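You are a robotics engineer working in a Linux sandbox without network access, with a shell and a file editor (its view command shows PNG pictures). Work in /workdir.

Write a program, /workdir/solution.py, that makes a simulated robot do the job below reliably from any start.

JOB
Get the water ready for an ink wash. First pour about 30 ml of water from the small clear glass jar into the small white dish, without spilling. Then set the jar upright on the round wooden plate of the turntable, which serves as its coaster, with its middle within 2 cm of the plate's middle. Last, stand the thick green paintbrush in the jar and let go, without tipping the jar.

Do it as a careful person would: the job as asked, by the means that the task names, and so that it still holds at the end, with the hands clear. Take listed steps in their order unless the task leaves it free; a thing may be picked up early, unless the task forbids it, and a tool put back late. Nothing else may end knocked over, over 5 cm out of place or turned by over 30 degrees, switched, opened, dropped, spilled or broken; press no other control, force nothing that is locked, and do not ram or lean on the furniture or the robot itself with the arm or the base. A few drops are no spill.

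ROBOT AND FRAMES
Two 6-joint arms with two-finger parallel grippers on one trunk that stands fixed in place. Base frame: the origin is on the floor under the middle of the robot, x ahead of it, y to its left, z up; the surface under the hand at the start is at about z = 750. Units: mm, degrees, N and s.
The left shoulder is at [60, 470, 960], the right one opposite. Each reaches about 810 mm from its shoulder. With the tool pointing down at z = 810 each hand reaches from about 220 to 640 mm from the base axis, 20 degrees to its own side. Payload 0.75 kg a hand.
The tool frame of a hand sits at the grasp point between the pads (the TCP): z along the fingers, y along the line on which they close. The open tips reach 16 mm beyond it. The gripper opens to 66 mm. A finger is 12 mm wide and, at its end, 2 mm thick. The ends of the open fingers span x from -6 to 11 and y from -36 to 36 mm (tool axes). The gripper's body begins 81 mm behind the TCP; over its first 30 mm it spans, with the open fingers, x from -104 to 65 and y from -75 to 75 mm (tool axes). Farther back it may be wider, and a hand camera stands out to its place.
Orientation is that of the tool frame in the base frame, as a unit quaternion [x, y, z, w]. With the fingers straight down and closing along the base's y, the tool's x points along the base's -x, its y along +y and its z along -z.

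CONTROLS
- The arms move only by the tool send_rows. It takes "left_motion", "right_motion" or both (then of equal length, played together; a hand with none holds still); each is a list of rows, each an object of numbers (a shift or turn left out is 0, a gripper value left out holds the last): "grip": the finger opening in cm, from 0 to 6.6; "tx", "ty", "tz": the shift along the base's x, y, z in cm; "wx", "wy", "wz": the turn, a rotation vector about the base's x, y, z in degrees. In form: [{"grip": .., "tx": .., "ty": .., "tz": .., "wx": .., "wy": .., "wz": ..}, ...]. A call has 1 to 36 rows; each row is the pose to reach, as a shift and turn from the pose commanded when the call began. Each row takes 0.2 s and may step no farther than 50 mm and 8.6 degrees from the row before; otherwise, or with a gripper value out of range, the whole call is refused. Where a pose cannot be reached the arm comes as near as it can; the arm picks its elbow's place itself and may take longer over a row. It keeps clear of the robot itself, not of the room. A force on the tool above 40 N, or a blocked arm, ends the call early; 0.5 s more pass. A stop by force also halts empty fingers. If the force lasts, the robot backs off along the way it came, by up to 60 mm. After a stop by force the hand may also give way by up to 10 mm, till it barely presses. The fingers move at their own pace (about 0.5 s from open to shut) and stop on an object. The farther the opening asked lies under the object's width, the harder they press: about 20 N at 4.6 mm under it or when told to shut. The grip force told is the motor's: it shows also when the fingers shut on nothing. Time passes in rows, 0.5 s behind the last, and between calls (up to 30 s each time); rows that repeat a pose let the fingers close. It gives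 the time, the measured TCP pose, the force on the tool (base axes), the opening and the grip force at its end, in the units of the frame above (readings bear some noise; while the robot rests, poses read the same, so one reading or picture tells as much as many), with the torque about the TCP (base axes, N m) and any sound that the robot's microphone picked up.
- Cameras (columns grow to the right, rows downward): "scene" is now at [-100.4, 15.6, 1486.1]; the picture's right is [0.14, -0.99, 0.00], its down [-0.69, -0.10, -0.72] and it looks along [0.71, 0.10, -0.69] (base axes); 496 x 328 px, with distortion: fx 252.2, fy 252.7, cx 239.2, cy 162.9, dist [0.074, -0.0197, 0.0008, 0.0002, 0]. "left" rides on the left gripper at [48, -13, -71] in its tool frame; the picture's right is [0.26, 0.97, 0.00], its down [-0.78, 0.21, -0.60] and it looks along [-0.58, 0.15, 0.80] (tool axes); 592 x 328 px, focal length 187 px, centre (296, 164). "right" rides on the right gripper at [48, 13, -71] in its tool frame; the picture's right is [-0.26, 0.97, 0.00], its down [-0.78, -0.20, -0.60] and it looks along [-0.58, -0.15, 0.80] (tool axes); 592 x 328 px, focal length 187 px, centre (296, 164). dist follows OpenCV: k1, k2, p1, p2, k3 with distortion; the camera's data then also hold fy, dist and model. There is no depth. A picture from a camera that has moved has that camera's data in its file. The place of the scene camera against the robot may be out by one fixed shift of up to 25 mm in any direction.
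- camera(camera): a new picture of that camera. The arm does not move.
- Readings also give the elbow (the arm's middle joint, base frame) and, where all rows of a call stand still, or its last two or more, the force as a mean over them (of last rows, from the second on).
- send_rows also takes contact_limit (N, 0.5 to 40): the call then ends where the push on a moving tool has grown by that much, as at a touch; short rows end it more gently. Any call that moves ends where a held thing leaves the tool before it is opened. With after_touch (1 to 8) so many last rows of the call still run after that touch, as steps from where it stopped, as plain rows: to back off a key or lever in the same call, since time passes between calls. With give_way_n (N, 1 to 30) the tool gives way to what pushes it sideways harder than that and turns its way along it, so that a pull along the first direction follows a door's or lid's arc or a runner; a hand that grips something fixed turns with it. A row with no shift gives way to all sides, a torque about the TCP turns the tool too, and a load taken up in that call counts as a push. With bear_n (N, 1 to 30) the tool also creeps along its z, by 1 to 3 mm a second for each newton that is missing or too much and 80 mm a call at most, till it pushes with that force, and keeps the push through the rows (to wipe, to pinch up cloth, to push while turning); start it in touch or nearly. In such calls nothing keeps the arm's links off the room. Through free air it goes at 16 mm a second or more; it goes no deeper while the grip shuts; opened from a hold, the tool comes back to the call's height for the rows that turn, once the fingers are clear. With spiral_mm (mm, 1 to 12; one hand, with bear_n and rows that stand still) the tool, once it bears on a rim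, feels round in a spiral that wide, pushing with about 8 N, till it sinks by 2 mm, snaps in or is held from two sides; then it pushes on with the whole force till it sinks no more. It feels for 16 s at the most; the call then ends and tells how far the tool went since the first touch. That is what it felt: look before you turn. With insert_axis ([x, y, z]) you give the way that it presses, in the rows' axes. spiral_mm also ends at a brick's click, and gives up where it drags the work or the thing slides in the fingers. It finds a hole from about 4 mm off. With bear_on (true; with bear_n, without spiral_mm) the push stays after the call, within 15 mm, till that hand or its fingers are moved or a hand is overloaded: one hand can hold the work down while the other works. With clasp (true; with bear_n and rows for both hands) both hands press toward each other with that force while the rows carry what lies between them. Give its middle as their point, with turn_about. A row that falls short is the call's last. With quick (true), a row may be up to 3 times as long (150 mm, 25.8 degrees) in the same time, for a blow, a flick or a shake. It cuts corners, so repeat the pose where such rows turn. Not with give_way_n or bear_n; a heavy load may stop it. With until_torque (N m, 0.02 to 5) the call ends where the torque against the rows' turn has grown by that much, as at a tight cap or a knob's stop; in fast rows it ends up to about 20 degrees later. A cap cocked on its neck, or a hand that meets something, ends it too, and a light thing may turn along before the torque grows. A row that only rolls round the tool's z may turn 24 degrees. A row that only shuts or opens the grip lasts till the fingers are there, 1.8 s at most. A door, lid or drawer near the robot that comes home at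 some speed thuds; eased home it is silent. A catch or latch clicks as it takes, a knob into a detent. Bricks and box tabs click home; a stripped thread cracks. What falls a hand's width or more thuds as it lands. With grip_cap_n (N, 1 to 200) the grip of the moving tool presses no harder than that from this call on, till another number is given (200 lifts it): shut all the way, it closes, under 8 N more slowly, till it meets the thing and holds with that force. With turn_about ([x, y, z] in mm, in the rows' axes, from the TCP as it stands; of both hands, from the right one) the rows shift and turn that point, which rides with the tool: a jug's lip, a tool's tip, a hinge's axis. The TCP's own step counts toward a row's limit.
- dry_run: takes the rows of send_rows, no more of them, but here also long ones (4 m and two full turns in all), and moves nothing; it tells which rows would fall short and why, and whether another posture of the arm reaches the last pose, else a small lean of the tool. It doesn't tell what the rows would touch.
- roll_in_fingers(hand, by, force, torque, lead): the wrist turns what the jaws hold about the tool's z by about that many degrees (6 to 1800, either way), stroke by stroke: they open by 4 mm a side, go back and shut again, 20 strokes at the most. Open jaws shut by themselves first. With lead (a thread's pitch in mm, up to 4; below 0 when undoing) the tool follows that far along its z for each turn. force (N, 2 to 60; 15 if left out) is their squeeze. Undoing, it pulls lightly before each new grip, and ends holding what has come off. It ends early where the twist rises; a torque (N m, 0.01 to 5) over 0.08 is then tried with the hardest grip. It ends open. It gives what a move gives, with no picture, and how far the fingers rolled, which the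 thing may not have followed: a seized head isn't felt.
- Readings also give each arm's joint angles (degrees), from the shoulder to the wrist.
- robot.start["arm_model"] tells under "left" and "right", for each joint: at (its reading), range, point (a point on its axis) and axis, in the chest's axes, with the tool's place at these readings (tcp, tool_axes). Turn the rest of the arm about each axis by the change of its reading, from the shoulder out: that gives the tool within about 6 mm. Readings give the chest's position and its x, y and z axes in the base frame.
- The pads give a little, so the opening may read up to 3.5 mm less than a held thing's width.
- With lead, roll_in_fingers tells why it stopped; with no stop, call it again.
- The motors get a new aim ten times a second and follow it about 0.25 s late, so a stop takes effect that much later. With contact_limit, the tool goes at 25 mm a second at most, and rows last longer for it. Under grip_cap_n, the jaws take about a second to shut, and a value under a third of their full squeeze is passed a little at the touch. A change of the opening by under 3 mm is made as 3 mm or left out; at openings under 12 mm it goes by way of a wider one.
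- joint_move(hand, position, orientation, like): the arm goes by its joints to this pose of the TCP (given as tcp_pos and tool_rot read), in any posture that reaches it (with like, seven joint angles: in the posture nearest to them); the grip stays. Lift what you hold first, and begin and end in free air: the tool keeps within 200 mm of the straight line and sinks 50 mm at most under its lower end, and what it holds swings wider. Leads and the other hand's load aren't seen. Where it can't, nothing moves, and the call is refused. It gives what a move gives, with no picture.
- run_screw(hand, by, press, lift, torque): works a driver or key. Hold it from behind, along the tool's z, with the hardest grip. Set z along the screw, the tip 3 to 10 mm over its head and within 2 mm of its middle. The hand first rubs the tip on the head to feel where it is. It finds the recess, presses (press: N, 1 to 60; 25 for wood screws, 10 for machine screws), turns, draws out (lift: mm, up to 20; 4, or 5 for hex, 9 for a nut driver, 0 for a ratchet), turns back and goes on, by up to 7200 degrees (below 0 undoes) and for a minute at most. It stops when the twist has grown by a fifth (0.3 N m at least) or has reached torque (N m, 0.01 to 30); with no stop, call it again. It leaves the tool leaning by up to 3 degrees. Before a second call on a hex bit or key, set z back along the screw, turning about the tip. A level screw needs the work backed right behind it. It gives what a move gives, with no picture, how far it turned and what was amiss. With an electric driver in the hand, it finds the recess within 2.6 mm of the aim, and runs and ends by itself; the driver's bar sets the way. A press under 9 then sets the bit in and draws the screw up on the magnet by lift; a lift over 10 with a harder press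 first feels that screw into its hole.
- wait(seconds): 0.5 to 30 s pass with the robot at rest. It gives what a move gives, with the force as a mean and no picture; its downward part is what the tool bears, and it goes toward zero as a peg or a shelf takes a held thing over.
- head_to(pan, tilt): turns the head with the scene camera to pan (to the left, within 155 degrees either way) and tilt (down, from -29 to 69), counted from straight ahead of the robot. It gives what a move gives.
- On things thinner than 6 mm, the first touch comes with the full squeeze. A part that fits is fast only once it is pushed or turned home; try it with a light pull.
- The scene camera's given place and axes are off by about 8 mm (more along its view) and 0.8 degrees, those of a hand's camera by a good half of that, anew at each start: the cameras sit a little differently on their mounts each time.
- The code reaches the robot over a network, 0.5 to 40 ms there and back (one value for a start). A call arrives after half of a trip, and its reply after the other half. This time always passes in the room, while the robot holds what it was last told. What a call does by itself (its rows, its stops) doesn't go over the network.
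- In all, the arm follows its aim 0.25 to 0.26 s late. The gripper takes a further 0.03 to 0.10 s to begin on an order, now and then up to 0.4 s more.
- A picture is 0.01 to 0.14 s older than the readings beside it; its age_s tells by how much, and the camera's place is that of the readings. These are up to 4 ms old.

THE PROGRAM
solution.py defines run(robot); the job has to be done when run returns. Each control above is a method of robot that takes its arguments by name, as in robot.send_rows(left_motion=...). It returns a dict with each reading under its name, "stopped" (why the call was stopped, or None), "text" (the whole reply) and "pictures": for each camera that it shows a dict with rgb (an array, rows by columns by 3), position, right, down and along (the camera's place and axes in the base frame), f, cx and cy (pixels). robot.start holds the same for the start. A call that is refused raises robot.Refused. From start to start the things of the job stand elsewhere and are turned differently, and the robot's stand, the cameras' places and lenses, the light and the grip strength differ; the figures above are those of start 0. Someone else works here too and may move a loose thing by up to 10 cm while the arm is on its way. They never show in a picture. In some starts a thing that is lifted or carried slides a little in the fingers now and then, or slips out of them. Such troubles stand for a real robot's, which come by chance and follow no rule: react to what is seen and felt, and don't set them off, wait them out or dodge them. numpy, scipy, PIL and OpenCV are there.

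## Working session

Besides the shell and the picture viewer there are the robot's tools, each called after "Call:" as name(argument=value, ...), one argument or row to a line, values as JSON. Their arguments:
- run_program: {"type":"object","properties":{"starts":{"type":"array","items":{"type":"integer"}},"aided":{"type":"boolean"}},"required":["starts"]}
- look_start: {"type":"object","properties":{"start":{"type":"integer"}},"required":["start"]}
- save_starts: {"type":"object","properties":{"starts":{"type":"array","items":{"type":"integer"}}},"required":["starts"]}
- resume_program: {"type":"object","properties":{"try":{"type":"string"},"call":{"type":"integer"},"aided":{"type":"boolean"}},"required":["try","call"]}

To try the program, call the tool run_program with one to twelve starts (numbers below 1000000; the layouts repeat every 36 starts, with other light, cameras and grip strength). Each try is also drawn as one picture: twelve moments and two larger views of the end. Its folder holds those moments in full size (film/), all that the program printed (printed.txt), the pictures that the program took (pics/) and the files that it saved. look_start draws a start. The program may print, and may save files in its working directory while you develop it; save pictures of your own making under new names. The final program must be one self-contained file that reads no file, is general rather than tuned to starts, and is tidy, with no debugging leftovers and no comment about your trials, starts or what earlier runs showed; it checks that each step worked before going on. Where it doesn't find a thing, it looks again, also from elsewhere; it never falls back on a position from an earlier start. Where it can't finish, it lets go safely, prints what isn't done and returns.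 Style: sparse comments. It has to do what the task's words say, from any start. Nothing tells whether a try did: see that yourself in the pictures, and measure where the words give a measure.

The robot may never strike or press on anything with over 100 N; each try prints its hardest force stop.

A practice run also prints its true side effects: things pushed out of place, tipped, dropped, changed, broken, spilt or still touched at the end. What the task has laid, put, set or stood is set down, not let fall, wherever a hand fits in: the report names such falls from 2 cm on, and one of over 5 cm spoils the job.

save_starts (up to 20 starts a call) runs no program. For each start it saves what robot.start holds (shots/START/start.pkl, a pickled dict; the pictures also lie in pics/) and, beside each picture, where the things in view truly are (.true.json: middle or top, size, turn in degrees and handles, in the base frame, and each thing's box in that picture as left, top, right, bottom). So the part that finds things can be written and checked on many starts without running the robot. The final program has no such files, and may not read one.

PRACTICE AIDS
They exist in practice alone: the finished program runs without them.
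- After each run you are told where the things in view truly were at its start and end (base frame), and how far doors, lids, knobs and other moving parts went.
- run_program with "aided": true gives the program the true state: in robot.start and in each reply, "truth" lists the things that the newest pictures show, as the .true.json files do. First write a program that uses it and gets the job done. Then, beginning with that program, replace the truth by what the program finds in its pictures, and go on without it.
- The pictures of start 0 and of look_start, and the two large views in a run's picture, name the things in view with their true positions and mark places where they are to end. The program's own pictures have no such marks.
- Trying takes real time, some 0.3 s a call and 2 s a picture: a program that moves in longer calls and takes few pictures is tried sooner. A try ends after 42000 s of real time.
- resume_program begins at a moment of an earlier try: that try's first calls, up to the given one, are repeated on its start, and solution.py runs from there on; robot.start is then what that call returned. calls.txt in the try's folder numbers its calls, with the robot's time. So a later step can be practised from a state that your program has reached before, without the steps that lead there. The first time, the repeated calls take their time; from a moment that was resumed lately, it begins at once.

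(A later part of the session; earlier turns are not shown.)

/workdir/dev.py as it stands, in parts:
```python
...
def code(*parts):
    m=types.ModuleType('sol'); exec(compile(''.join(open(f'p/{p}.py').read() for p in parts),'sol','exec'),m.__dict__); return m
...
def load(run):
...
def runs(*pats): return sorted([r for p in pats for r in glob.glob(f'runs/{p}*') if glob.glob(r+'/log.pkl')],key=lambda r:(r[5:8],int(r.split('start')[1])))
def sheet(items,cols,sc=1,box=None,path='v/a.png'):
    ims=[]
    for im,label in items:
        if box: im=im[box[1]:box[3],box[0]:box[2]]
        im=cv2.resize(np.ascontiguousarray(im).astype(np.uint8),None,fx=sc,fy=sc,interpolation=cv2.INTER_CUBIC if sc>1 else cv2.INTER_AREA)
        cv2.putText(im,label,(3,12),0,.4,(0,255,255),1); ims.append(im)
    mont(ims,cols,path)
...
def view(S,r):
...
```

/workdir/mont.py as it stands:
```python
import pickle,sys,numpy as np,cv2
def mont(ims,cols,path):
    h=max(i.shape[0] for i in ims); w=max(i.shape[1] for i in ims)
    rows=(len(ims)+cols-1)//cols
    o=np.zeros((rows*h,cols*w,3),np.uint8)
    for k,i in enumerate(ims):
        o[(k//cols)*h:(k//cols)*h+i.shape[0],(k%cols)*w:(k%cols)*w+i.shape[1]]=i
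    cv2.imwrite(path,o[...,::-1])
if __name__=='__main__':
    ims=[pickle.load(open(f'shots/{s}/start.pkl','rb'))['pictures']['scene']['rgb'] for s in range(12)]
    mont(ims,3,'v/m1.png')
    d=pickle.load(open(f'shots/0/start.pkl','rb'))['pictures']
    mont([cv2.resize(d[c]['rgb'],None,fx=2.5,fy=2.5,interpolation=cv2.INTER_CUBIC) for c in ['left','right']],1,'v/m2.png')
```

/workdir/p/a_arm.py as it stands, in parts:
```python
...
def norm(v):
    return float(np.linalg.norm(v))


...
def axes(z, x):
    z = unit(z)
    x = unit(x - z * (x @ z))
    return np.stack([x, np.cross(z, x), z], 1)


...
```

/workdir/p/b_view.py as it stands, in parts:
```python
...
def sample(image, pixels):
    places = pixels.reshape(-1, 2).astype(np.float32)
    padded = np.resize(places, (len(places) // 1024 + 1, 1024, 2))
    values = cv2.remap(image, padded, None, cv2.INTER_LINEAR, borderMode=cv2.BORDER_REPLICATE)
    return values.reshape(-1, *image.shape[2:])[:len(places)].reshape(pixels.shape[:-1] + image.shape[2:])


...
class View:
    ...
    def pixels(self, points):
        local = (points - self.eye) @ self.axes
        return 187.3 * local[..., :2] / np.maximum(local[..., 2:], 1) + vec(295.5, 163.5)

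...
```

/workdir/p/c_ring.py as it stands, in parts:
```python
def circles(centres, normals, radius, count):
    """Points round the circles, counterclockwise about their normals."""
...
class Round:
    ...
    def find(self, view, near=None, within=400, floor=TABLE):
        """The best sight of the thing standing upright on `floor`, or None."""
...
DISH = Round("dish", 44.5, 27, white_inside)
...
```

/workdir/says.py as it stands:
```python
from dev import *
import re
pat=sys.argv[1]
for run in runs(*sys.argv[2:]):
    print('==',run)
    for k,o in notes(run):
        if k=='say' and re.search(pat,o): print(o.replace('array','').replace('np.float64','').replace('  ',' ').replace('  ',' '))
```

```bash
cd /workdir; python3 says.py '^\[\d+\] (?!see)' 014
```

```text
== runs/014_start2
[0] DEPTH 20
[17] water 38.65 0.45 [-0.6 0.1 -0. ]
[19] water 39.38 0.59 [-0.7 0.8 -0. ]
[21] in 0.68 [ 0.5 -1.6 1.8] [ 0.6 -0.5 0. ] 1.75 [-1.1 -0.9 0. ]
[23] held 0.43 [ -4.5 24.5 -14. ] turn [-6.2 -0.4 3. ] tilt [ 3.9 -5.5 0. ] w 4.80 water 36.44 0.45 [-1. 0.8 -0. ] true [[409.0, 38.0, 797.0], 6]
[26] held 0.43 [ -4.3 24.3 -15.3] turn [-1.2 -0.3 0.7] tilt [ 5.5 -6.2 0. ] w 4.80 water 66.41 0.34 [ 0.1 -0.2 -0. ] true [[409.0, 39.0, 811.0], 6]
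[29] held 0.43 [ -4.7 24.6 -13.5] turn [ 1.8 0.2 -0.9] tilt [-1.6 0.9 0. ] w 4.80 water 36.64 0.53 [-0.9 0.9 -0. ] true [[471.0, 190.0, 855.0], 2]
[31] held 0.43 [ -5. 24.9 -13.7] turn [-0.8 -0.8 0.7] tilt [-37.1 12.3 0. ] w 4.80 water 55.54 0.35 [-0.6 0.9 -0.6] true [[493.0, 243.0, 855.0], 39]
[31] dish 0.56 [-0.1 -9.9 5.2] [-0.5 3.2 0. ]
[31] tilt 37.65 39 jar-dish error [-2.8 3.8 -1.6]
[33] held 0.45 [ -5.2 24.9 -13.5] turn [ 0.2 -0.1 -0. ] tilt [-39.6 15.9 0. ] w 4.60 water 56.37 0.32 [ 0.5 -0.5 0.3] true [[492.0, 235.0, 843.0], 44]
[33] dish 0.47 [-0.5 0.9 2.8] [-6.2 -4.3 0. ]
[33] tilt 38.95 44 jar-dish error [ 2. -3.8 -8.7]
[35] held 0.43 [ -4.9 24.7 -13.8] turn [-0.1 0.3 -0.1] tilt [-42. 16.8 0. ] w 4.60 water 50.29 0.33 [ 0. -0.3 0.3] true [[483.0, 232.0, 826.0], 51]
[35] dish 0.33 [ 1.9 -3.1 -4.3] [ 2.5 -1.5 0. ]
[35] tilt 48.07 51 jar-dish error [ 1.9 1.5 -1.6]
[37] held 0.43 [-4. 27.1 -6.1] turn [ 3. 8.4 -4.6] tilt [ 0.4 9.8 -0. ] w 4.80 water 30.72 0.52 [-1. -0.3 0.2] true [[474.0, 191.0, 813.0], 5]
[37] short by 0.00
[40] held 0.45 [ -4.8 24.8 -13.6] turn [-2.5 -8.4 4.3] tilt [-3.9 -8.2 0. ] w 4.80 water 30.51 0.43 [-0.1 -0.5 0. ] true [[476.0, -99.0, 857.0], 14]
[42] down False [-2.5 9.2 10. ] [ 2.8 -5.6 -9.3] [ 3.6 -4.9 -1.7]
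[43] held 0.43 [ -4.8 24.8 -13.6] turn [-0. 0.1 -0. ] tilt [-0.4 -0.2 0. ] w 4.80 water 39.50 0.34 [-0.7 -0.7 0. ] true [[468.0, -93.0, 855.0], 6]
[48] offset [ 6.8 -0.6 -0.1] [-1. 4. 51.] 0
[55] offset [0.6 6.7 0. ] [-1. 4. 51.] 0
[61] water 39.75 0.86 [0.1 0.2 0. ]
[63] water 40.28 0.80 [ 0.2 -0.1 0. ]
[65] in 0.66 [ 2.4 -0.1 2.7] [-1.1 -0.5 0. ] -2.03 [ 0.2 0.9 -0. ]
[67] in 0.73 [-0. 0.1 1.9] [-1.3 -0.4 0. ] -2.03 [ 0.2 0.9 -0. ]
[69] held 0.52 [ -4.5 -24.8 -13.5] turn [ 5.6 -0.2 -2.7] tilt [-4.6 -4.3 0. ] w 5.30 water 36.76 0.64 [-0.2 -0.2 0. ] true [[470.0, -96.0, 842.0], 5]
[71] held 0.50 [ -4.6 -24.8 -13.5] turn [-0. 0.1 0. ] tilt [-5. -3.9 0. ] w 5.30 water 37.19 0.63 [ 0.1 -0.3 0. ] true [[471.0, -96.0, 852.0], 6]
[71] short by 0.00
[73] held 0.49 [ -4.5 -24.6 -14.1] turn [ 0.9 -0.1 -0.5] tilt [-0.5 -0.8 0. ] w 5.30 water 39.46 0.43 [1.2 0.4 0. ] true [[462.0, -99.0, 852.0], 1]
[75] down False [ 0.7 -1.3 7.7] [-12.7 -9.4 -1.7] [-1.5 -0.9 -2.4]
[76] held 0.49 [ -4.8 -24.8 -13.9] turn [ 0.1 -0.5 -0.2] tilt [ 0.3 -0.4 0. ] w 5.30 water 40.05 0.31 [0.4 0.7 0. ] true [[465.0, -100.0, 844.0], 2]
[81] offset [-6.2 3.7 0.1] [-8. 2. 51.] 0
== runs/014_start5
[0] DEPTH 12
[17] water 41.13 0.78 [-0.8 0.2 -0. ]
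[19] water 41.39 0.77 [-0.4 -0.1 -0. ]
[21] in 0.83 [ 2.3 -3.8 3.2] [ 1.1 0.5 -0. ] -4.56 [ 5.6 -3.6 -0.1]
[23] in 0.97 [-1.8 0.6 0.2] [ 2. 0.3 -0. ] -4.56 [ 5.6 -3.6 -0.1]
[25] held 0.59 [-2.6 27.4 0.4] turn [ 0.7 2.1 -0.8] tilt [ 0.5 2.2 -0. ] w 5.10 water 39.59 0.41 [-0.2 -1.3 -0. ] true [[632.0, 133.0, 794.0], 1]
[28] held 0.73 [-1.8 28.6 2.8] turn [ 4.5 -0.9 -2.1] tilt [-4.4 4.8 0. ] w 4.80 water 65.76 0.39 [ 0.5 0.6 -0.1] true [[629.0, 131.0, 803.0], 7]
== runs/014_start10
[0] DEPTH 20
[19] water 38.51 0.75 [-0.5 0.2 0. ]
[21] water 38.75 0.73 [-0.5 0.6 0. ]
[23] in 0.75 [-2. -2.8 1.8] [ 1.1 -1.9 0. ] -5.88 [ 2.7 -0.8 -0. ]
[25] held 0.30 [ -4.6 25. -12.9] turn [-3.7 1.5 1.4] tilt [ 3.8 -1.4 0. ] w 5.30 water 34.89 0.68 [1.2 3.3 0.2] true [[493.0, 67.0, 796.0], 4]
```

```bash
cd /workdir && rm -f v/a.png; python3 -c "
from dev import *
R=load('runs/014_start2'); R5=load('runs/014_start5'); R10=load('runs/014_start10')
W=[r for r in R if r.tag.startswith('watch')]
sheet([(r.rgb,r.name) for r in W[2:9]+[R5[-1],R10[-1]]],3,.9)
for run in runs('011','014'):
  L=pickle.load(open(run+'/log.pkl','rb'))
  for n,k,o in L:
    if n=='send_rows':
      for h,s in(('left',1),('right',-1)):
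        if h+'_motion' in k:
          from scipy.spatial.transform import Rotation as Ro
          w=np.array(o[h+'_tcp_pos'])-200*Ro.from_quat(o[h+'_tool_rot']).as_matrix()[:,2]-[60,470*s,960]
          F=np.linalg.norm(o[h+'_contact_force'])
          if F>22: print(round(np.linalg.norm(w)),round(F),end=' | ')
"
```

```text
556 24 | 534 23 | 555 27 | 577 31 | 541 29 | 541 25 | 554 26 | 580 26 | 556 27 | 515 22 | 561 28 | 568 24 | 554 26 | 514 22 | 520 23 | 562 29 | 527 23 | 556 25 | 564 25 | 535 22 | 582 29 | 586 36 | 604 24 | 599 22 | 541 23 | 474 23 | 534 23 | 580 30 | 591 34 | 556 30 | 563 22 | 576 33 | 580 35 | 580 23 | 580 34 | 534 23 | 566 29 | 550 26 | 481 23 | 
```

View /workdir/v/a.png

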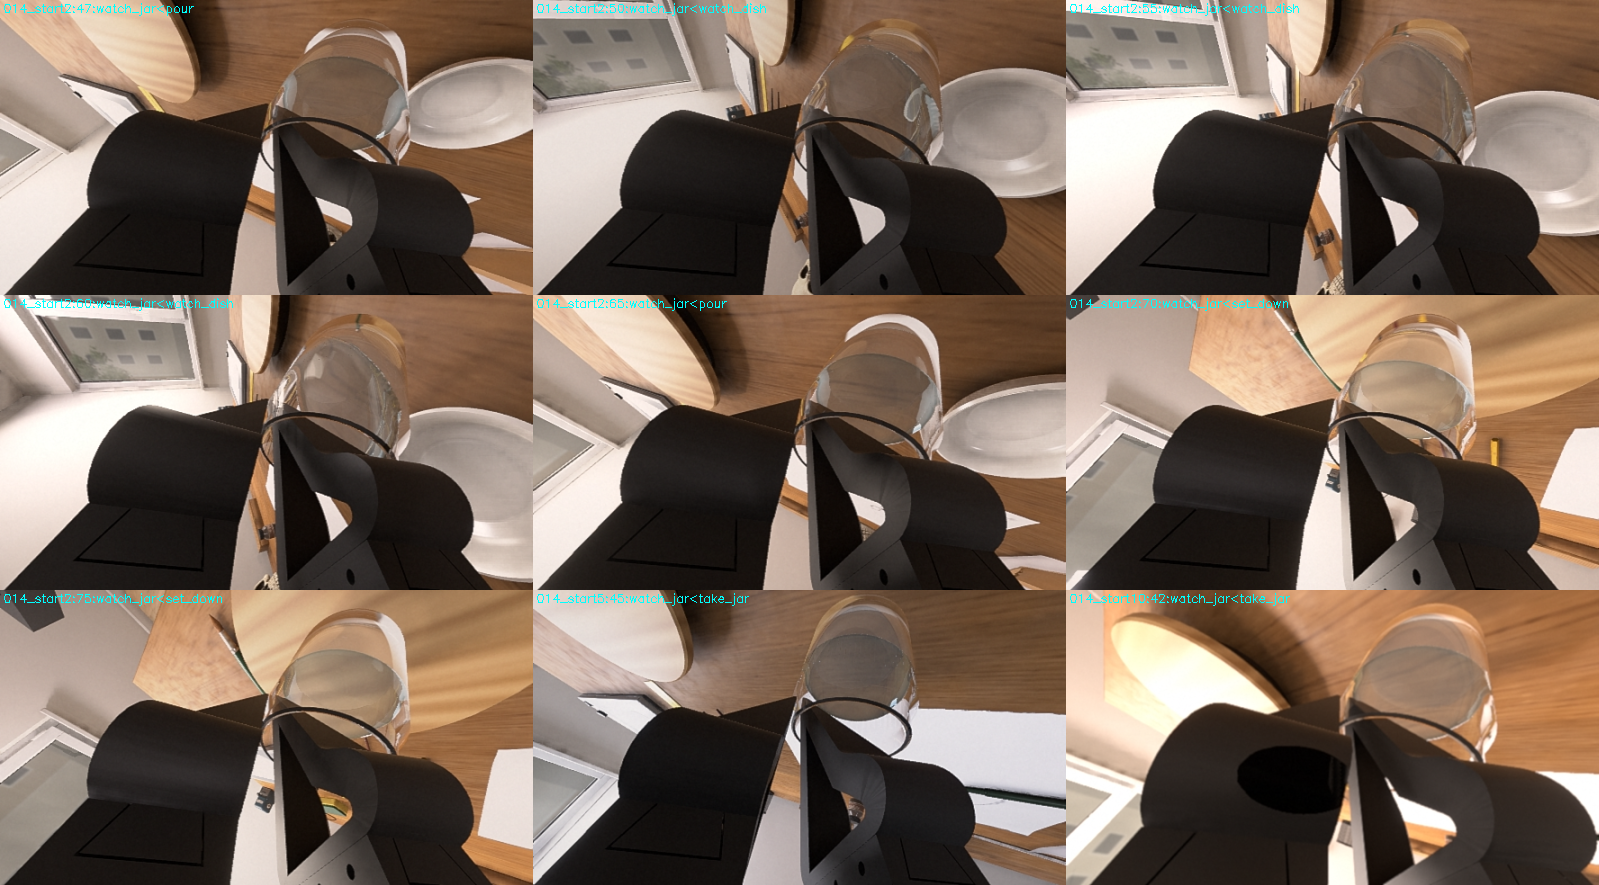

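```bash
cd /workdir && rm -f v/a.png; python3 -c "
from dev import *
S=code('a_arm','b_view','c_ring')
it=[]
for run,k in(('runs/011_start33',6),('runs/011_start5',13),('runs/011_start5',3),('runs/011_start33',3),('runs/011_start19',13),('runs/011_start33',5)):
    r=load(run)[k]; v=view(S,r); c=np.r_[r.T['mixing dish']['centre'][:2],777]; s=S.DISH.find(v,c,50)
    # virtual camera looking straight at the dish
    A=S.axes(s.centre-10*S.UP-v.eye,np.cross(s.centre-v.eye,S.UP)); D=S.norm(s.centre-v.eye)
    g=np.stack(np.meshgrid(np.arange(-250,250),np.arange(-190,190)),-1)/4.3/D
    P=v.eye+100*(np.concatenate([g,np.ones_like(g[...,:1])],-1)@A.T)
    im=S.sample(v.rgb,v.pixels(P))
    for p in S.circles(s.centre,s.normal,44.5,36):
        q=(p-v.eye)@A; cv2.circle(im,(int(q[0]/q[2]*4.3*D+250),int(q[1]/q[2]*4.3*D+190)),1,(0,255,0),-1)
    it.append((im,f'el {np.degrees(np.arcsin(-A[2,2])):.0f} yaw {r.T[\"mixing dish\"][\"yaw\"]}'))
sheet(it,3)"
```

```text
(no output)
```

View /workdir/v/a.png

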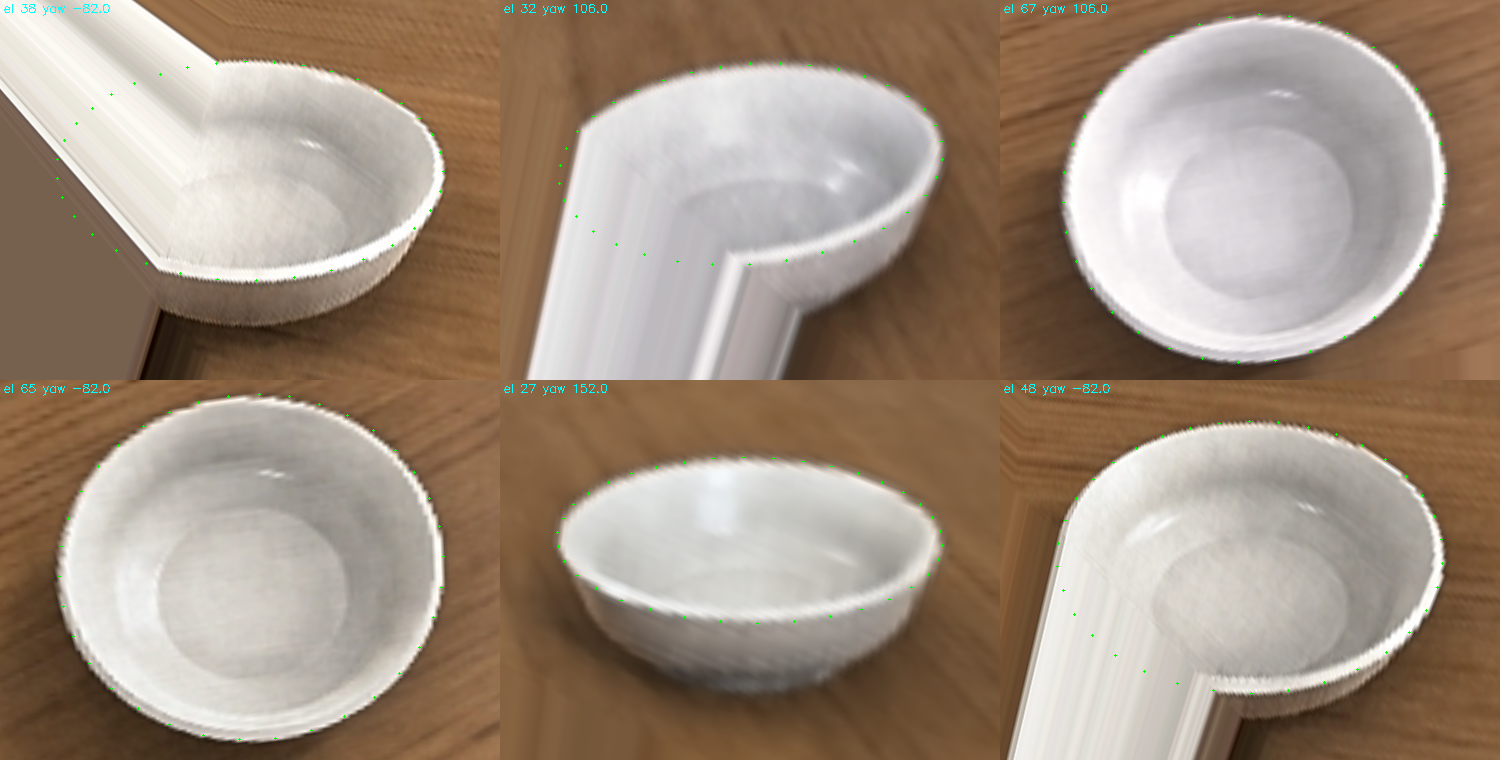

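```bash
cd /workdir && ls && wc -l p/*.py && cat p/a_arm.py
```

```text
crop.py
dev.py
ex1.py
ex2.py
ex3.py
ex4.py
ex5.py
ex6.py
lib.py
model0.py
mont.py
p
pics
runs
says.py
see.py
shots
show.py
solution.py
start0
summ.py
t1.py
t10.py
t11.py
t12.py
t13.py
t2.py
t3.py
t4.py
t5.py
t6.py
t7.py
t8.py
t9.py
v
var.py
vis.py
  188 p/a_arm.py
   97 p/b_view.py
  130 p/c_ring.py
  226 p/d_jar.py
   22 p/x_data1.py
    8 p/x_data2.py
   48 p/z_spy.py
  719 total
"""Pour water from the jar into the dish, set the jar on the turntable, stand the brush in it.

Lengths are in mm, angles in degrees, volumes in ml.
"""
from collections import namedtuple

import cv2
import numpy as np
from scipy.optimize import least_squares
from scipy.spatial.transform import Rotation

UP = np.array([0.0, 0.0, 1.0])
TABLE = 750.0


class Failed(Exception):
    pass


def vec(*values):
    return np.array(values, float)


def norm(v):
    return float(np.linalg.norm(v))


def unit(v):
    return np.asarray(v, float) / norm(v)


def flat(v):
    return vec(v[0], v[1], 0)


def sin(angle):
    return np.sin(np.radians(angle))


def cos(angle):
    return np.cos(np.radians(angle))


def turn(rotvec):
    return Rotation.from_rotvec(np.radians(rotvec)).as_matrix()


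def rotvec(matrix):
    return np.degrees(Rotation.from_matrix(matrix).as_rotvec())


def swing(a, b):
    """Rotation vector of the shortest turn from direction a to direction b."""
    axis = np.cross(a, b)
    return axis / (norm(axis) + 1e-12) * np.degrees(np.arctan2(norm(axis), a @ b))


def axes(z, x):
    z = unit(z)
    x = unit(x - z * (x @ z))
    return np.stack([x, np.cross(z, x), z], 1)


class Arm:
    JOINTS = [0, 1, 3, 4, 5, 6]
    # How far friction holds each joint behind its command.
    LAG = vec(0.15, 1.25, 0.6, 0.25, 0.25, 0.25)

    def __init__(self, robot, name, readings):
        self.robot, self.name, self.readings = robot, name, readings
        self.side = 1 if name == "left" else -1
        model, chest = robot.start["arm_model"][name], vec(*robot.start["chest position"])
        self.zero, self.limits, points, spins = (
            np.array(model[key], float)[self.JOINTS] for key in ("at", "range", "point", "axis"))
        self.points = points + chest
        self.spins = spins / np.linalg.norm(spins, axis=1)[:, None]
        self.tool = model["tcp"] + chest, turn(rotvec(np.transpose(model["tool_axes"])))
        self.shoulder = chest + vec(60, 470 * self.side, 0)
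        self.heading = np.zeros(6)
        self.mounts = []
        self.askew, self.lift = np.eye(3), np.zeros(3)

    def read(self, key):
        return np.array(self.readings[f"{self.name}_{key}"], float)

    def pose(self):
        """The tool's pose as read, but for the tilt and height that the camera has put right."""
        return self.read("tcp_pos") + self.lift, self.askew @ Rotation.from_quat(self.read("tool_rot")).as_matrix()

    def level(self, sight, top):
        """Take this sight to be of a level circle at height `top`. Gives its centre."""
        p, fix = self.pose()[0], turn(swing(sight.normal, UP))
        centre = p + fix @ (sight.centre - p)
        self.askew, self.lift = fix @ self.askew, self.lift + UP * (top - centre[2])
        return vec(*centre[:2], top)

    def width(self):
        return float(self.read("gripper_width"))

    def forward(self, joints):
        R, t, points, spins = np.eye(3), np.zeros(3), [], []
        for point, spin, step in zip(self.points, self.spins, turn(self.spins * (joints - self.zero)[:, None])):
            points.append(R @ point + t)
            spins.append(R @ spin)
            R, t = R @ step, t + R @ (point - step @ point)
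        return R @ self.tool[0] + t, R @ self.tool[1], np.array(points), np.array(spins)

    def inverse(self, p, R, joints=None):
        joints = self.read("joint angles")[self.JOINTS] if joints is None else joints
        p, R = p - self.lift, self.askew.T @ R
        for _ in range(80):
            at, S, points, spins = self.forward(joints)
            miss = np.r_[p - at, 200 * np.radians(rotvec(R @ S.T))]
            if norm(miss) < 0.05:
                break
            J = np.r_[np.cross(spins, at - points).T, 200 * spins.T]
            step = np.degrees(J.T @ np.linalg.solve(J @ J.T + 25 * np.eye(6), miss))
            joints = np.clip(joints + step * min(1, 15 / np.abs(step).max()), *self.limits.T)
        return joints

    def reaches(self, p, R):
        return norm(p - self.lift - 200 * (self.askew.T @ R)[:, 2] - self.shoulder) < 592

    def follow(self, poses, grip=None, **options):
        """Play the poses, one a row, with each joint led by its lag. True if nothing stopped it."""
        joints = rest = self.inverse(*self.pose())
        p0, R0 = self.forward(joints + self.heading * self.LAG)[:2]
        rows = [np.zeros(6)]
        for p, R in poses:
            joints = self.inverse(p, R, joints)
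            moves = np.abs(joints - rest) > 0.08
            self.heading = np.where(moves, np.sign(joints - rest), self.heading)
            rest = np.where(moves, joints, rest)
            p, R = self.forward(joints + self.heading * self.LAG)[:2]
            row = np.r_[p - p0, rotvec(R @ R0.T)]
            size = max(norm(row[:3] - rows[-1][:3]) / 48, norm(rotvec(turn(row[3:]) @ turn(-rows[-1][3:]))) / 8.3)
            rows += list(np.linspace(rows[-1], row, int(size) + 2)[1:])
        motion = [dict(zip(("tx", "ty", "tz", "wx", "wy", "wz"), map(float, row / vec(10, 10, 10, 1, 1, 1))))
                  for row in rows[1:]]
        if grip is not None:
            motion[0]["grip"] = grip / 10
        reply = self.robot.send_rows(**{f"{self.name}_motion": motion}, **options)
        self.readings.update(reply)
        if reply["stopped"]:
            self.heading = np.zeros(6)
        return not reply["stopped"]

    def move(self, p=None, R=None, grip=None, step=35, spin=6, hold=0, about=np.zeros(3), **options):
        """Carry the tool point `about` along a straight line, by `step` mm and `spin` degrees a row."""
        p0, R0 = self.pose()
        p, R = p0 if p is None else p, R0 if R is None else R
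        twist = rotvec(R @ R0.T)
        count = int(max(norm(p - p0) / step, norm(twist) / spin)) + 1
        poses = []
        for part in np.r_[np.arange(1, count + 1) / count, np.ones(hold)]:
            S = turn(twist * part) @ R0
            poses.append(((1 - part) * (p0 + R0 @ about) + part * (p + R @ about) - S @ about, S))
        return all(self.follow(poses[i:i + 24], grip, **options) for i in range(0, len(poses), 24))

    def settle(self, p, R, within=2.0, **options):
        """Move, and make up for what the soft joints have missed."""
        for _ in range(3):
            if not self.move(p, R, **options):
                return False
            if norm(self.pose()[0] - p) < within:
                break
        return True

    def outward(self, point):
        return unit(flat(point - self.shoulder))

    def leaning(self, point, lean):
        """Tool axes for fingers that point down and, by `lean`, away from the shoulder."""
        out = self.outward(point)
        return axes(out * sin(lean) - UP * cos(lean), -out)

    def viewpoint(self, point, distance, lean=15):
        """A pose that shows the point in the part of the picture which the fingers leave free."""
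        for lean in range(lean, 76, 5):
            R = self.leaning(point, lean)
            p = point - R @ (vec(48, -13 * self.side, -71) + distance * unit([-0.22, 0.05 * self.side, 1]))
            if self.reaches(p, R):
                break
        return p, R

    def picture(self):
        return self.robot.camera(camera=self.name)["pictures"][self.name]["rgb"]
```

```bash
cd /workdir && cat p/b_view.py p/c_ring.py
```

```text
# A finger's two tip corners, a point on each of its long edges and its bulging root,
# in tool axes, with y counted from its inner face.
FINGER = np.array([[8.3, 0.6, 16.8], [-1.3, 0, 15.2], [15.5, 17.2, -20], [-21, 5.4, -40],
                   [25, 32, -46], [14, 32, -52], [20, 24, -69], [34, 9, -60], [-23, 11, -107]])


def sample(image, pixels):
    places = pixels.reshape(-1, 2).astype(np.float32)
    padded = np.resize(places, (len(places) // 1024 + 1, 1024, 2))
    values = cv2.remap(image, padded, None, cv2.INTER_LINEAR, borderMode=cv2.BORDER_REPLICATE)
    return values.reshape(-1, *image.shape[2:])[:len(places)].reshape(pixels.shape[:-1] + image.shape[2:])


def peaks(scores, steps):
    """Place and height of the best score in each row."""
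    best = np.clip(scores.argmax(-1), 1, len(steps) - 2)
    a, b, c = (np.take_along_axis(scores, best[..., None] + i, -1)[..., 0] for i in (-1, 0, 1))
    return steps[best] + np.clip((a - c) / 2 / np.minimum(a - 2 * b + c, -1e-9), -1, 1) * (steps[1] - steps[0]), b


def fingers(width):
    finger = FINGER + vec(0, width / 2, 0)
    return finger, finger * vec(1, -1, 1)


class View:
    """A hand camera's picture. Its places are those that the arm's readings give them from this pose."""

    def __init__(self, arm, rgb=None):
        self.arm = arm
        self.rgb = (arm.picture() if rgb is None else rgb).astype(np.float32)
        self.grey = np.log(self.rgb.mean(2) + 15)
        self.blue = np.log(self.rgb[..., 2] + 15)
        self.red = np.log(self.rgb[..., 0] + 15)
        self.tint = self.blue - self.red
        self.tcp, self.tool = arm.pose()
        if arm.width() > 27 and len(arm.mounts) < 7:
            arm.mounts.append(self.find_mount())
        self.place(np.median(arm.mounts, 0))

    def place(self, mount):
        side = self.arm.side
        camera = axes(vec(-0.5765, 0.1535 * side, 0.8025), vec(0.2565 * side, 0.9665, 0))
        self.eye = self.tcp + self.tool @ (vec(48, -13 * side, -71) + mount[:3])
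        self.axes = self.tool @ turn(mount[3:]) @ camera
        self.free = np.ones(self.grey.shape, np.float32)
        for finger in fingers(self.arm.width()):
            outline = np.int32(self.pixels(self.tcp + finger @ self.tool.T).round())
            for part in (outline[:4], outline[2:]):
                cv2.fillConvexPoly(self.free, cv2.convexHull(part), 0)
        self.free = cv2.erode(self.free, np.ones((7, 7)), borderValue=0)

    def pixels(self, points):
        local = (points - self.eye) @ self.axes
        return 187.3 * local[..., :2] / np.maximum(local[..., 2:], 1) + vec(295.5, 163.5)

    def rays(self, pixels):
        return np.concatenate([(pixels - vec(295.5, 163.5)) / 187.3, np.ones_like(pixels[..., :1])], -1) @ self.axes.T

    def across(self, points, along, outward):
        """Pixels of points on a line, and the line's normals there."""
        pixels = self.pixels(points)
        normals = (self.pixels(points + 0.1 * along) - pixels)[..., ::-1] * vec(1, -1)
        normals *= np.sign(np.sum(normals * (self.pixels(points + 0.1 * outward) - pixels), -1, keepdims=True))
        return pixels, normals / (np.linalg.norm(normals, axis=-1, keepdims=True) + 1e-12)

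    def find_mount(self):
        """How the camera sits on the hand, from the outline of the open fingers."""
        edges = [(f[i] + part * (f[j] - f[i]), f[j] - f[i], f[i] + f[j] - 2 * f[:4].mean(0))
                 for f in fingers(self.arm.width())
                 for i, j, parts in ((0, 1, (0.25, 0.75, 5)), (0, 2, (0.08, 0.6, 14)), (1, 3, (0.06, 0.6, 14)))
                 for part in np.linspace(*parts)]
        points, along, outward = np.transpose(edges, (1, 0, 2)) @ self.tool.T
        points = points + self.tcp
        self.place(np.zeros(6))
        normals = self.across(points, along, outward)[1]
        centre = self.eye

        def drawn(mount):
            moved = (points - centre - self.tool @ mount[:3]) @ self.tool @ turn(mount[3:]) @ self.tool.T
            return self.pixels(centre + moved)

        shifts = np.mgrid[-16:17, -12:13, -15:16:3].reshape(3, -1).T
        pixels = self.pixels(points - (shifts @ self.tool.T)[:, None])
        contrast = sample(self.grey, pixels + 2 * normals) - sample(self.grey, pixels - 2 * normals)
        mount = np.r_[shifts[np.clip(contrast, -0.5, 0.5).mean(1).argmax()], 0, 0, 0].astype(float)
        for reach in (4, 2.5):
            steps = np.arange(-reach, reach + 0.1, 0.5)
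            pixels = drawn(mount)[:, None] + steps[:, None] * normals[:, None]
            light = self.rgb.mean(2)
            offsets, strength = peaks(sample(light, pixels + normals[:, None]) - sample(light, pixels - normals[:, None]), steps)
            found = drawn(mount) + offsets[:, None] * normals
            mount = least_squares(lambda m: np.r_[np.sum((drawn(m) - found) * normals, 1)[strength > 8], 1.5 * m[3:]],
                                  mount, loss="soft_l1", f_scale=0.4).x
        return mount


def circles(centres, normals, radius, count):
    """Points round the circles, counterclockwise about their normals."""
    u = np.cross(normals, vec(0.6, 0.8, 0))
    u /= np.linalg.norm(u, axis=-1, keepdims=True)
    angles = np.arange(count)[:, None] * 360 / count
    spokes = cos(angles) * u[..., None, :] + sin(angles) * np.cross(normals, u)[..., None, :]
    return centres[..., None, :] + np.asarray(radius)[..., None, None] * spokes


def outline(view, points):
    """Pixels of closed curves seen from above, their outward normals and which of them show."""
    pixels = view.pixels(points)
    normals = (np.roll(pixels, -1, -2) - np.roll(pixels, 1, -2))[..., ::-1] * vec(-1, 1)
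    return pixels, normals / (np.linalg.norm(normals, axis=-1, keepdims=True) + 1e-9), sample(view.free, pixels) > 0.5


def scores(view, cue, points):
    pixels, normals, shown = outline(view, points)
    total = np.sum(np.clip(cue(view, pixels, normals), -0.3, 1) * shown, -1)
    return total / np.maximum(shown.sum(-1), 0.6 * points.shape[-2])


def trace(view, cue, points, reach):
    """Find a curve near these points. Gives its misses for other points, and how many could show."""
    pixels, normals, shown = outline(view, points)
    steps = np.arange(-reach, reach + 0.1, 0.5)
    offsets, strength = peaks(cue(view, pixels[:, None] + steps[:, None] * normals[:, None], normals[:, None]), steps)
    found, good = pixels + offsets[:, None] * normals, shown & (strength > 0.5)
    return lambda others: np.sum((view.pixels(others) - found) * normals, 1)[good], max(shown.sum(), 0.6 * len(points))


def softened(misses):
    return np.sign(misses) * np.sqrt(np.log1p((misses / 0.7) ** 2))


def dark_line(view, pixels, normals):
    beside = np.minimum(sample(view.grey, pixels + 3 * normals), sample(view.grey, pixels - 3 * normals))
    return (beside - sample(view.grey, pixels)) / 0.12


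def white_inside(view, pixels, normals):
    inside, outside, beyond = (sample(view.blue, pixels + step * normals) for step in (-1.5, 1.5, 6))
    white = sample(view.tint, pixels - 3 * normals) > -0.25
    return np.minimum(inside - outside, 2 * (inside - beyond)) * white / 0.35


def light_inside(view, pixels, normals):
    return (sample(view.grey, pixels - 2 * normals) - sample(view.grey, pixels + 2 * normals)) / 0.1


def darker_red_inside(view, pixels, normals):
    inner, inside, outside = (sample(view.red, pixels + step * normals) for step in (-5, -1.25, 1.25))
    return np.minimum(outside - inside, 2 * (outside - inner)) / 0.08


Sight = namedtuple("Sight", "centre normal seen depth wet")


class Round:
    """A kind of thing that is known by the circle at its top, and by the edge of the water in it."""

    def __init__(self, name, radius, height, cue, water_cue=None, bore=None):
        self.name, self.radius, self.height, self.cue = name, radius, height, cue
        self.water_cue, self.bore = water_cue, bore

    def water(self, centre, normal, depth, count=96):
        return circles(centre - np.multiply.outer(depth, normal), normal, np.interp(depth, *self.bore), count)

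    def fit(self, view, centre, normal, expected=UP, tilt=3.0, depth=None):
        cues = [self.cue] if depth is None else [self.cue, self.water_cue]

        def curves(x):
            normal = turn(x[3:6]) @ expected
            return [circles(x[:3], normal, self.radius, 96)] + [self.water(x[:3], normal, d) for d in x[6:]]

        x = np.r_[centre, swing(expected, normal), [] if depth is None else depth]
        for reach in (5, 3, 2) if depth is None else (3, 2):
            traces = [trace(view, cue, points, reach) for cue, points in zip(cues, curves(x))]

            def misses(x):
                return [miss(points) for (miss, _), points in zip(traces, curves(x))]

            x = least_squares(lambda x: np.r_[softened(np.concatenate(misses(x))), x[3:6] / tilt, (x[:3] - centre) / 30],
                              x, max_nfev=15).x
        seen = [np.sum(np.abs(miss) < 1) / count for miss, (_, count) in zip(misses(x), traces)]
        return Sight(x[:3], turn(x[3:6]) @ expected, seen[0], *((x[6], seen[1]) if len(cues) > 1 else (None, 0)))

    def follow(self, view, centre, normal, pivot, turns, shifts):
        """The best sight near this one, among these turns about the pivot and these shifts."""
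        guesses = []
        for R in turn(turns):
            centres = pivot + R @ (centre - pivot) + shifts
            merit = scores(view, self.cue, circles(centres, R @ normal, self.radius, 32))
            guesses.append((merit.max(), centres[merit.argmax()], R @ normal))
        guesses.sort(key=lambda guess: -guess[0])
        return max((self.fit(view, c, n, normal, 8) for _, c, n in guesses[:3]), key=lambda s: s.seen)

    def gauge(self, view, sight):
        """The sight with the water's depth below the rim."""
        depths = np.arange(self.bore[0][0], self.bore[0][-1], 0.5)
        best = scores(view, self.water_cue, self.water(sight.centre, sight.normal, depths, 64)).argmax()
        return self.fit(view, sight.centre, sight.normal, sight.normal, depth=depths[best])

    def find(self, view, near=None, within=400, floor=TABLE):
        """The best sight of the thing standing upright on `floor`, or None."""
        top = floor + self.height
        near = vec(480, 50, top) if near is None else vec(*near[:2], top)
        grid = np.arange(-within, within, 1 + max(view.eye[2] - top, 60) / 130 * (self.radius / 30) ** 0.5)
        places = near + np.stack(np.meshgrid(grid, grid, [0]), -1).reshape(-1, 3)
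        u, v = view.pixels(places).T
        reach = min(420 + self.radius, (view.eye[2] - top) / sin(20))
        places = places[(u > 0) & (u < 592) & (v > -10) & (v < 260) & (places[:, 0] < 790)
                        & (np.linalg.norm(places - view.eye, axis=1) < reach)]
        if not len(places):
            return None
        layers = [view.eye + (places - view.eye) * scale for scale in (0.88, 0.92, 0.96, 1, 1.04, 1.08, 1.13)]
        merit = np.concatenate([scores(view, self.cue, circles(layer, UP, self.radius, 32)) for layer in layers])
        centres, sights = np.concatenate(layers), []
        for _ in range(4):
            best = centres[merit.argmax()]
            merit[np.linalg.norm(view.pixels(centres) - view.pixels(best), axis=1) < 4] = -1
            sights.append(self.fit(view, best, UP))
        sights = [s for s in sights if s.normal[2] > cos(9) and abs(s.centre[2] - top) < 40 and s.seen > 0.62]
        return max(sights, key=lambda s: s.seen, default=None)


JAR = Round("jar", 30, 87, dark_line, darker_red_inside, ([14, 72], [33.7, 33.7]))
DISH = Round("dish", 44.5, 27, white_inside)
PLATE = Round("plate", 108, 44, light_inside)
```

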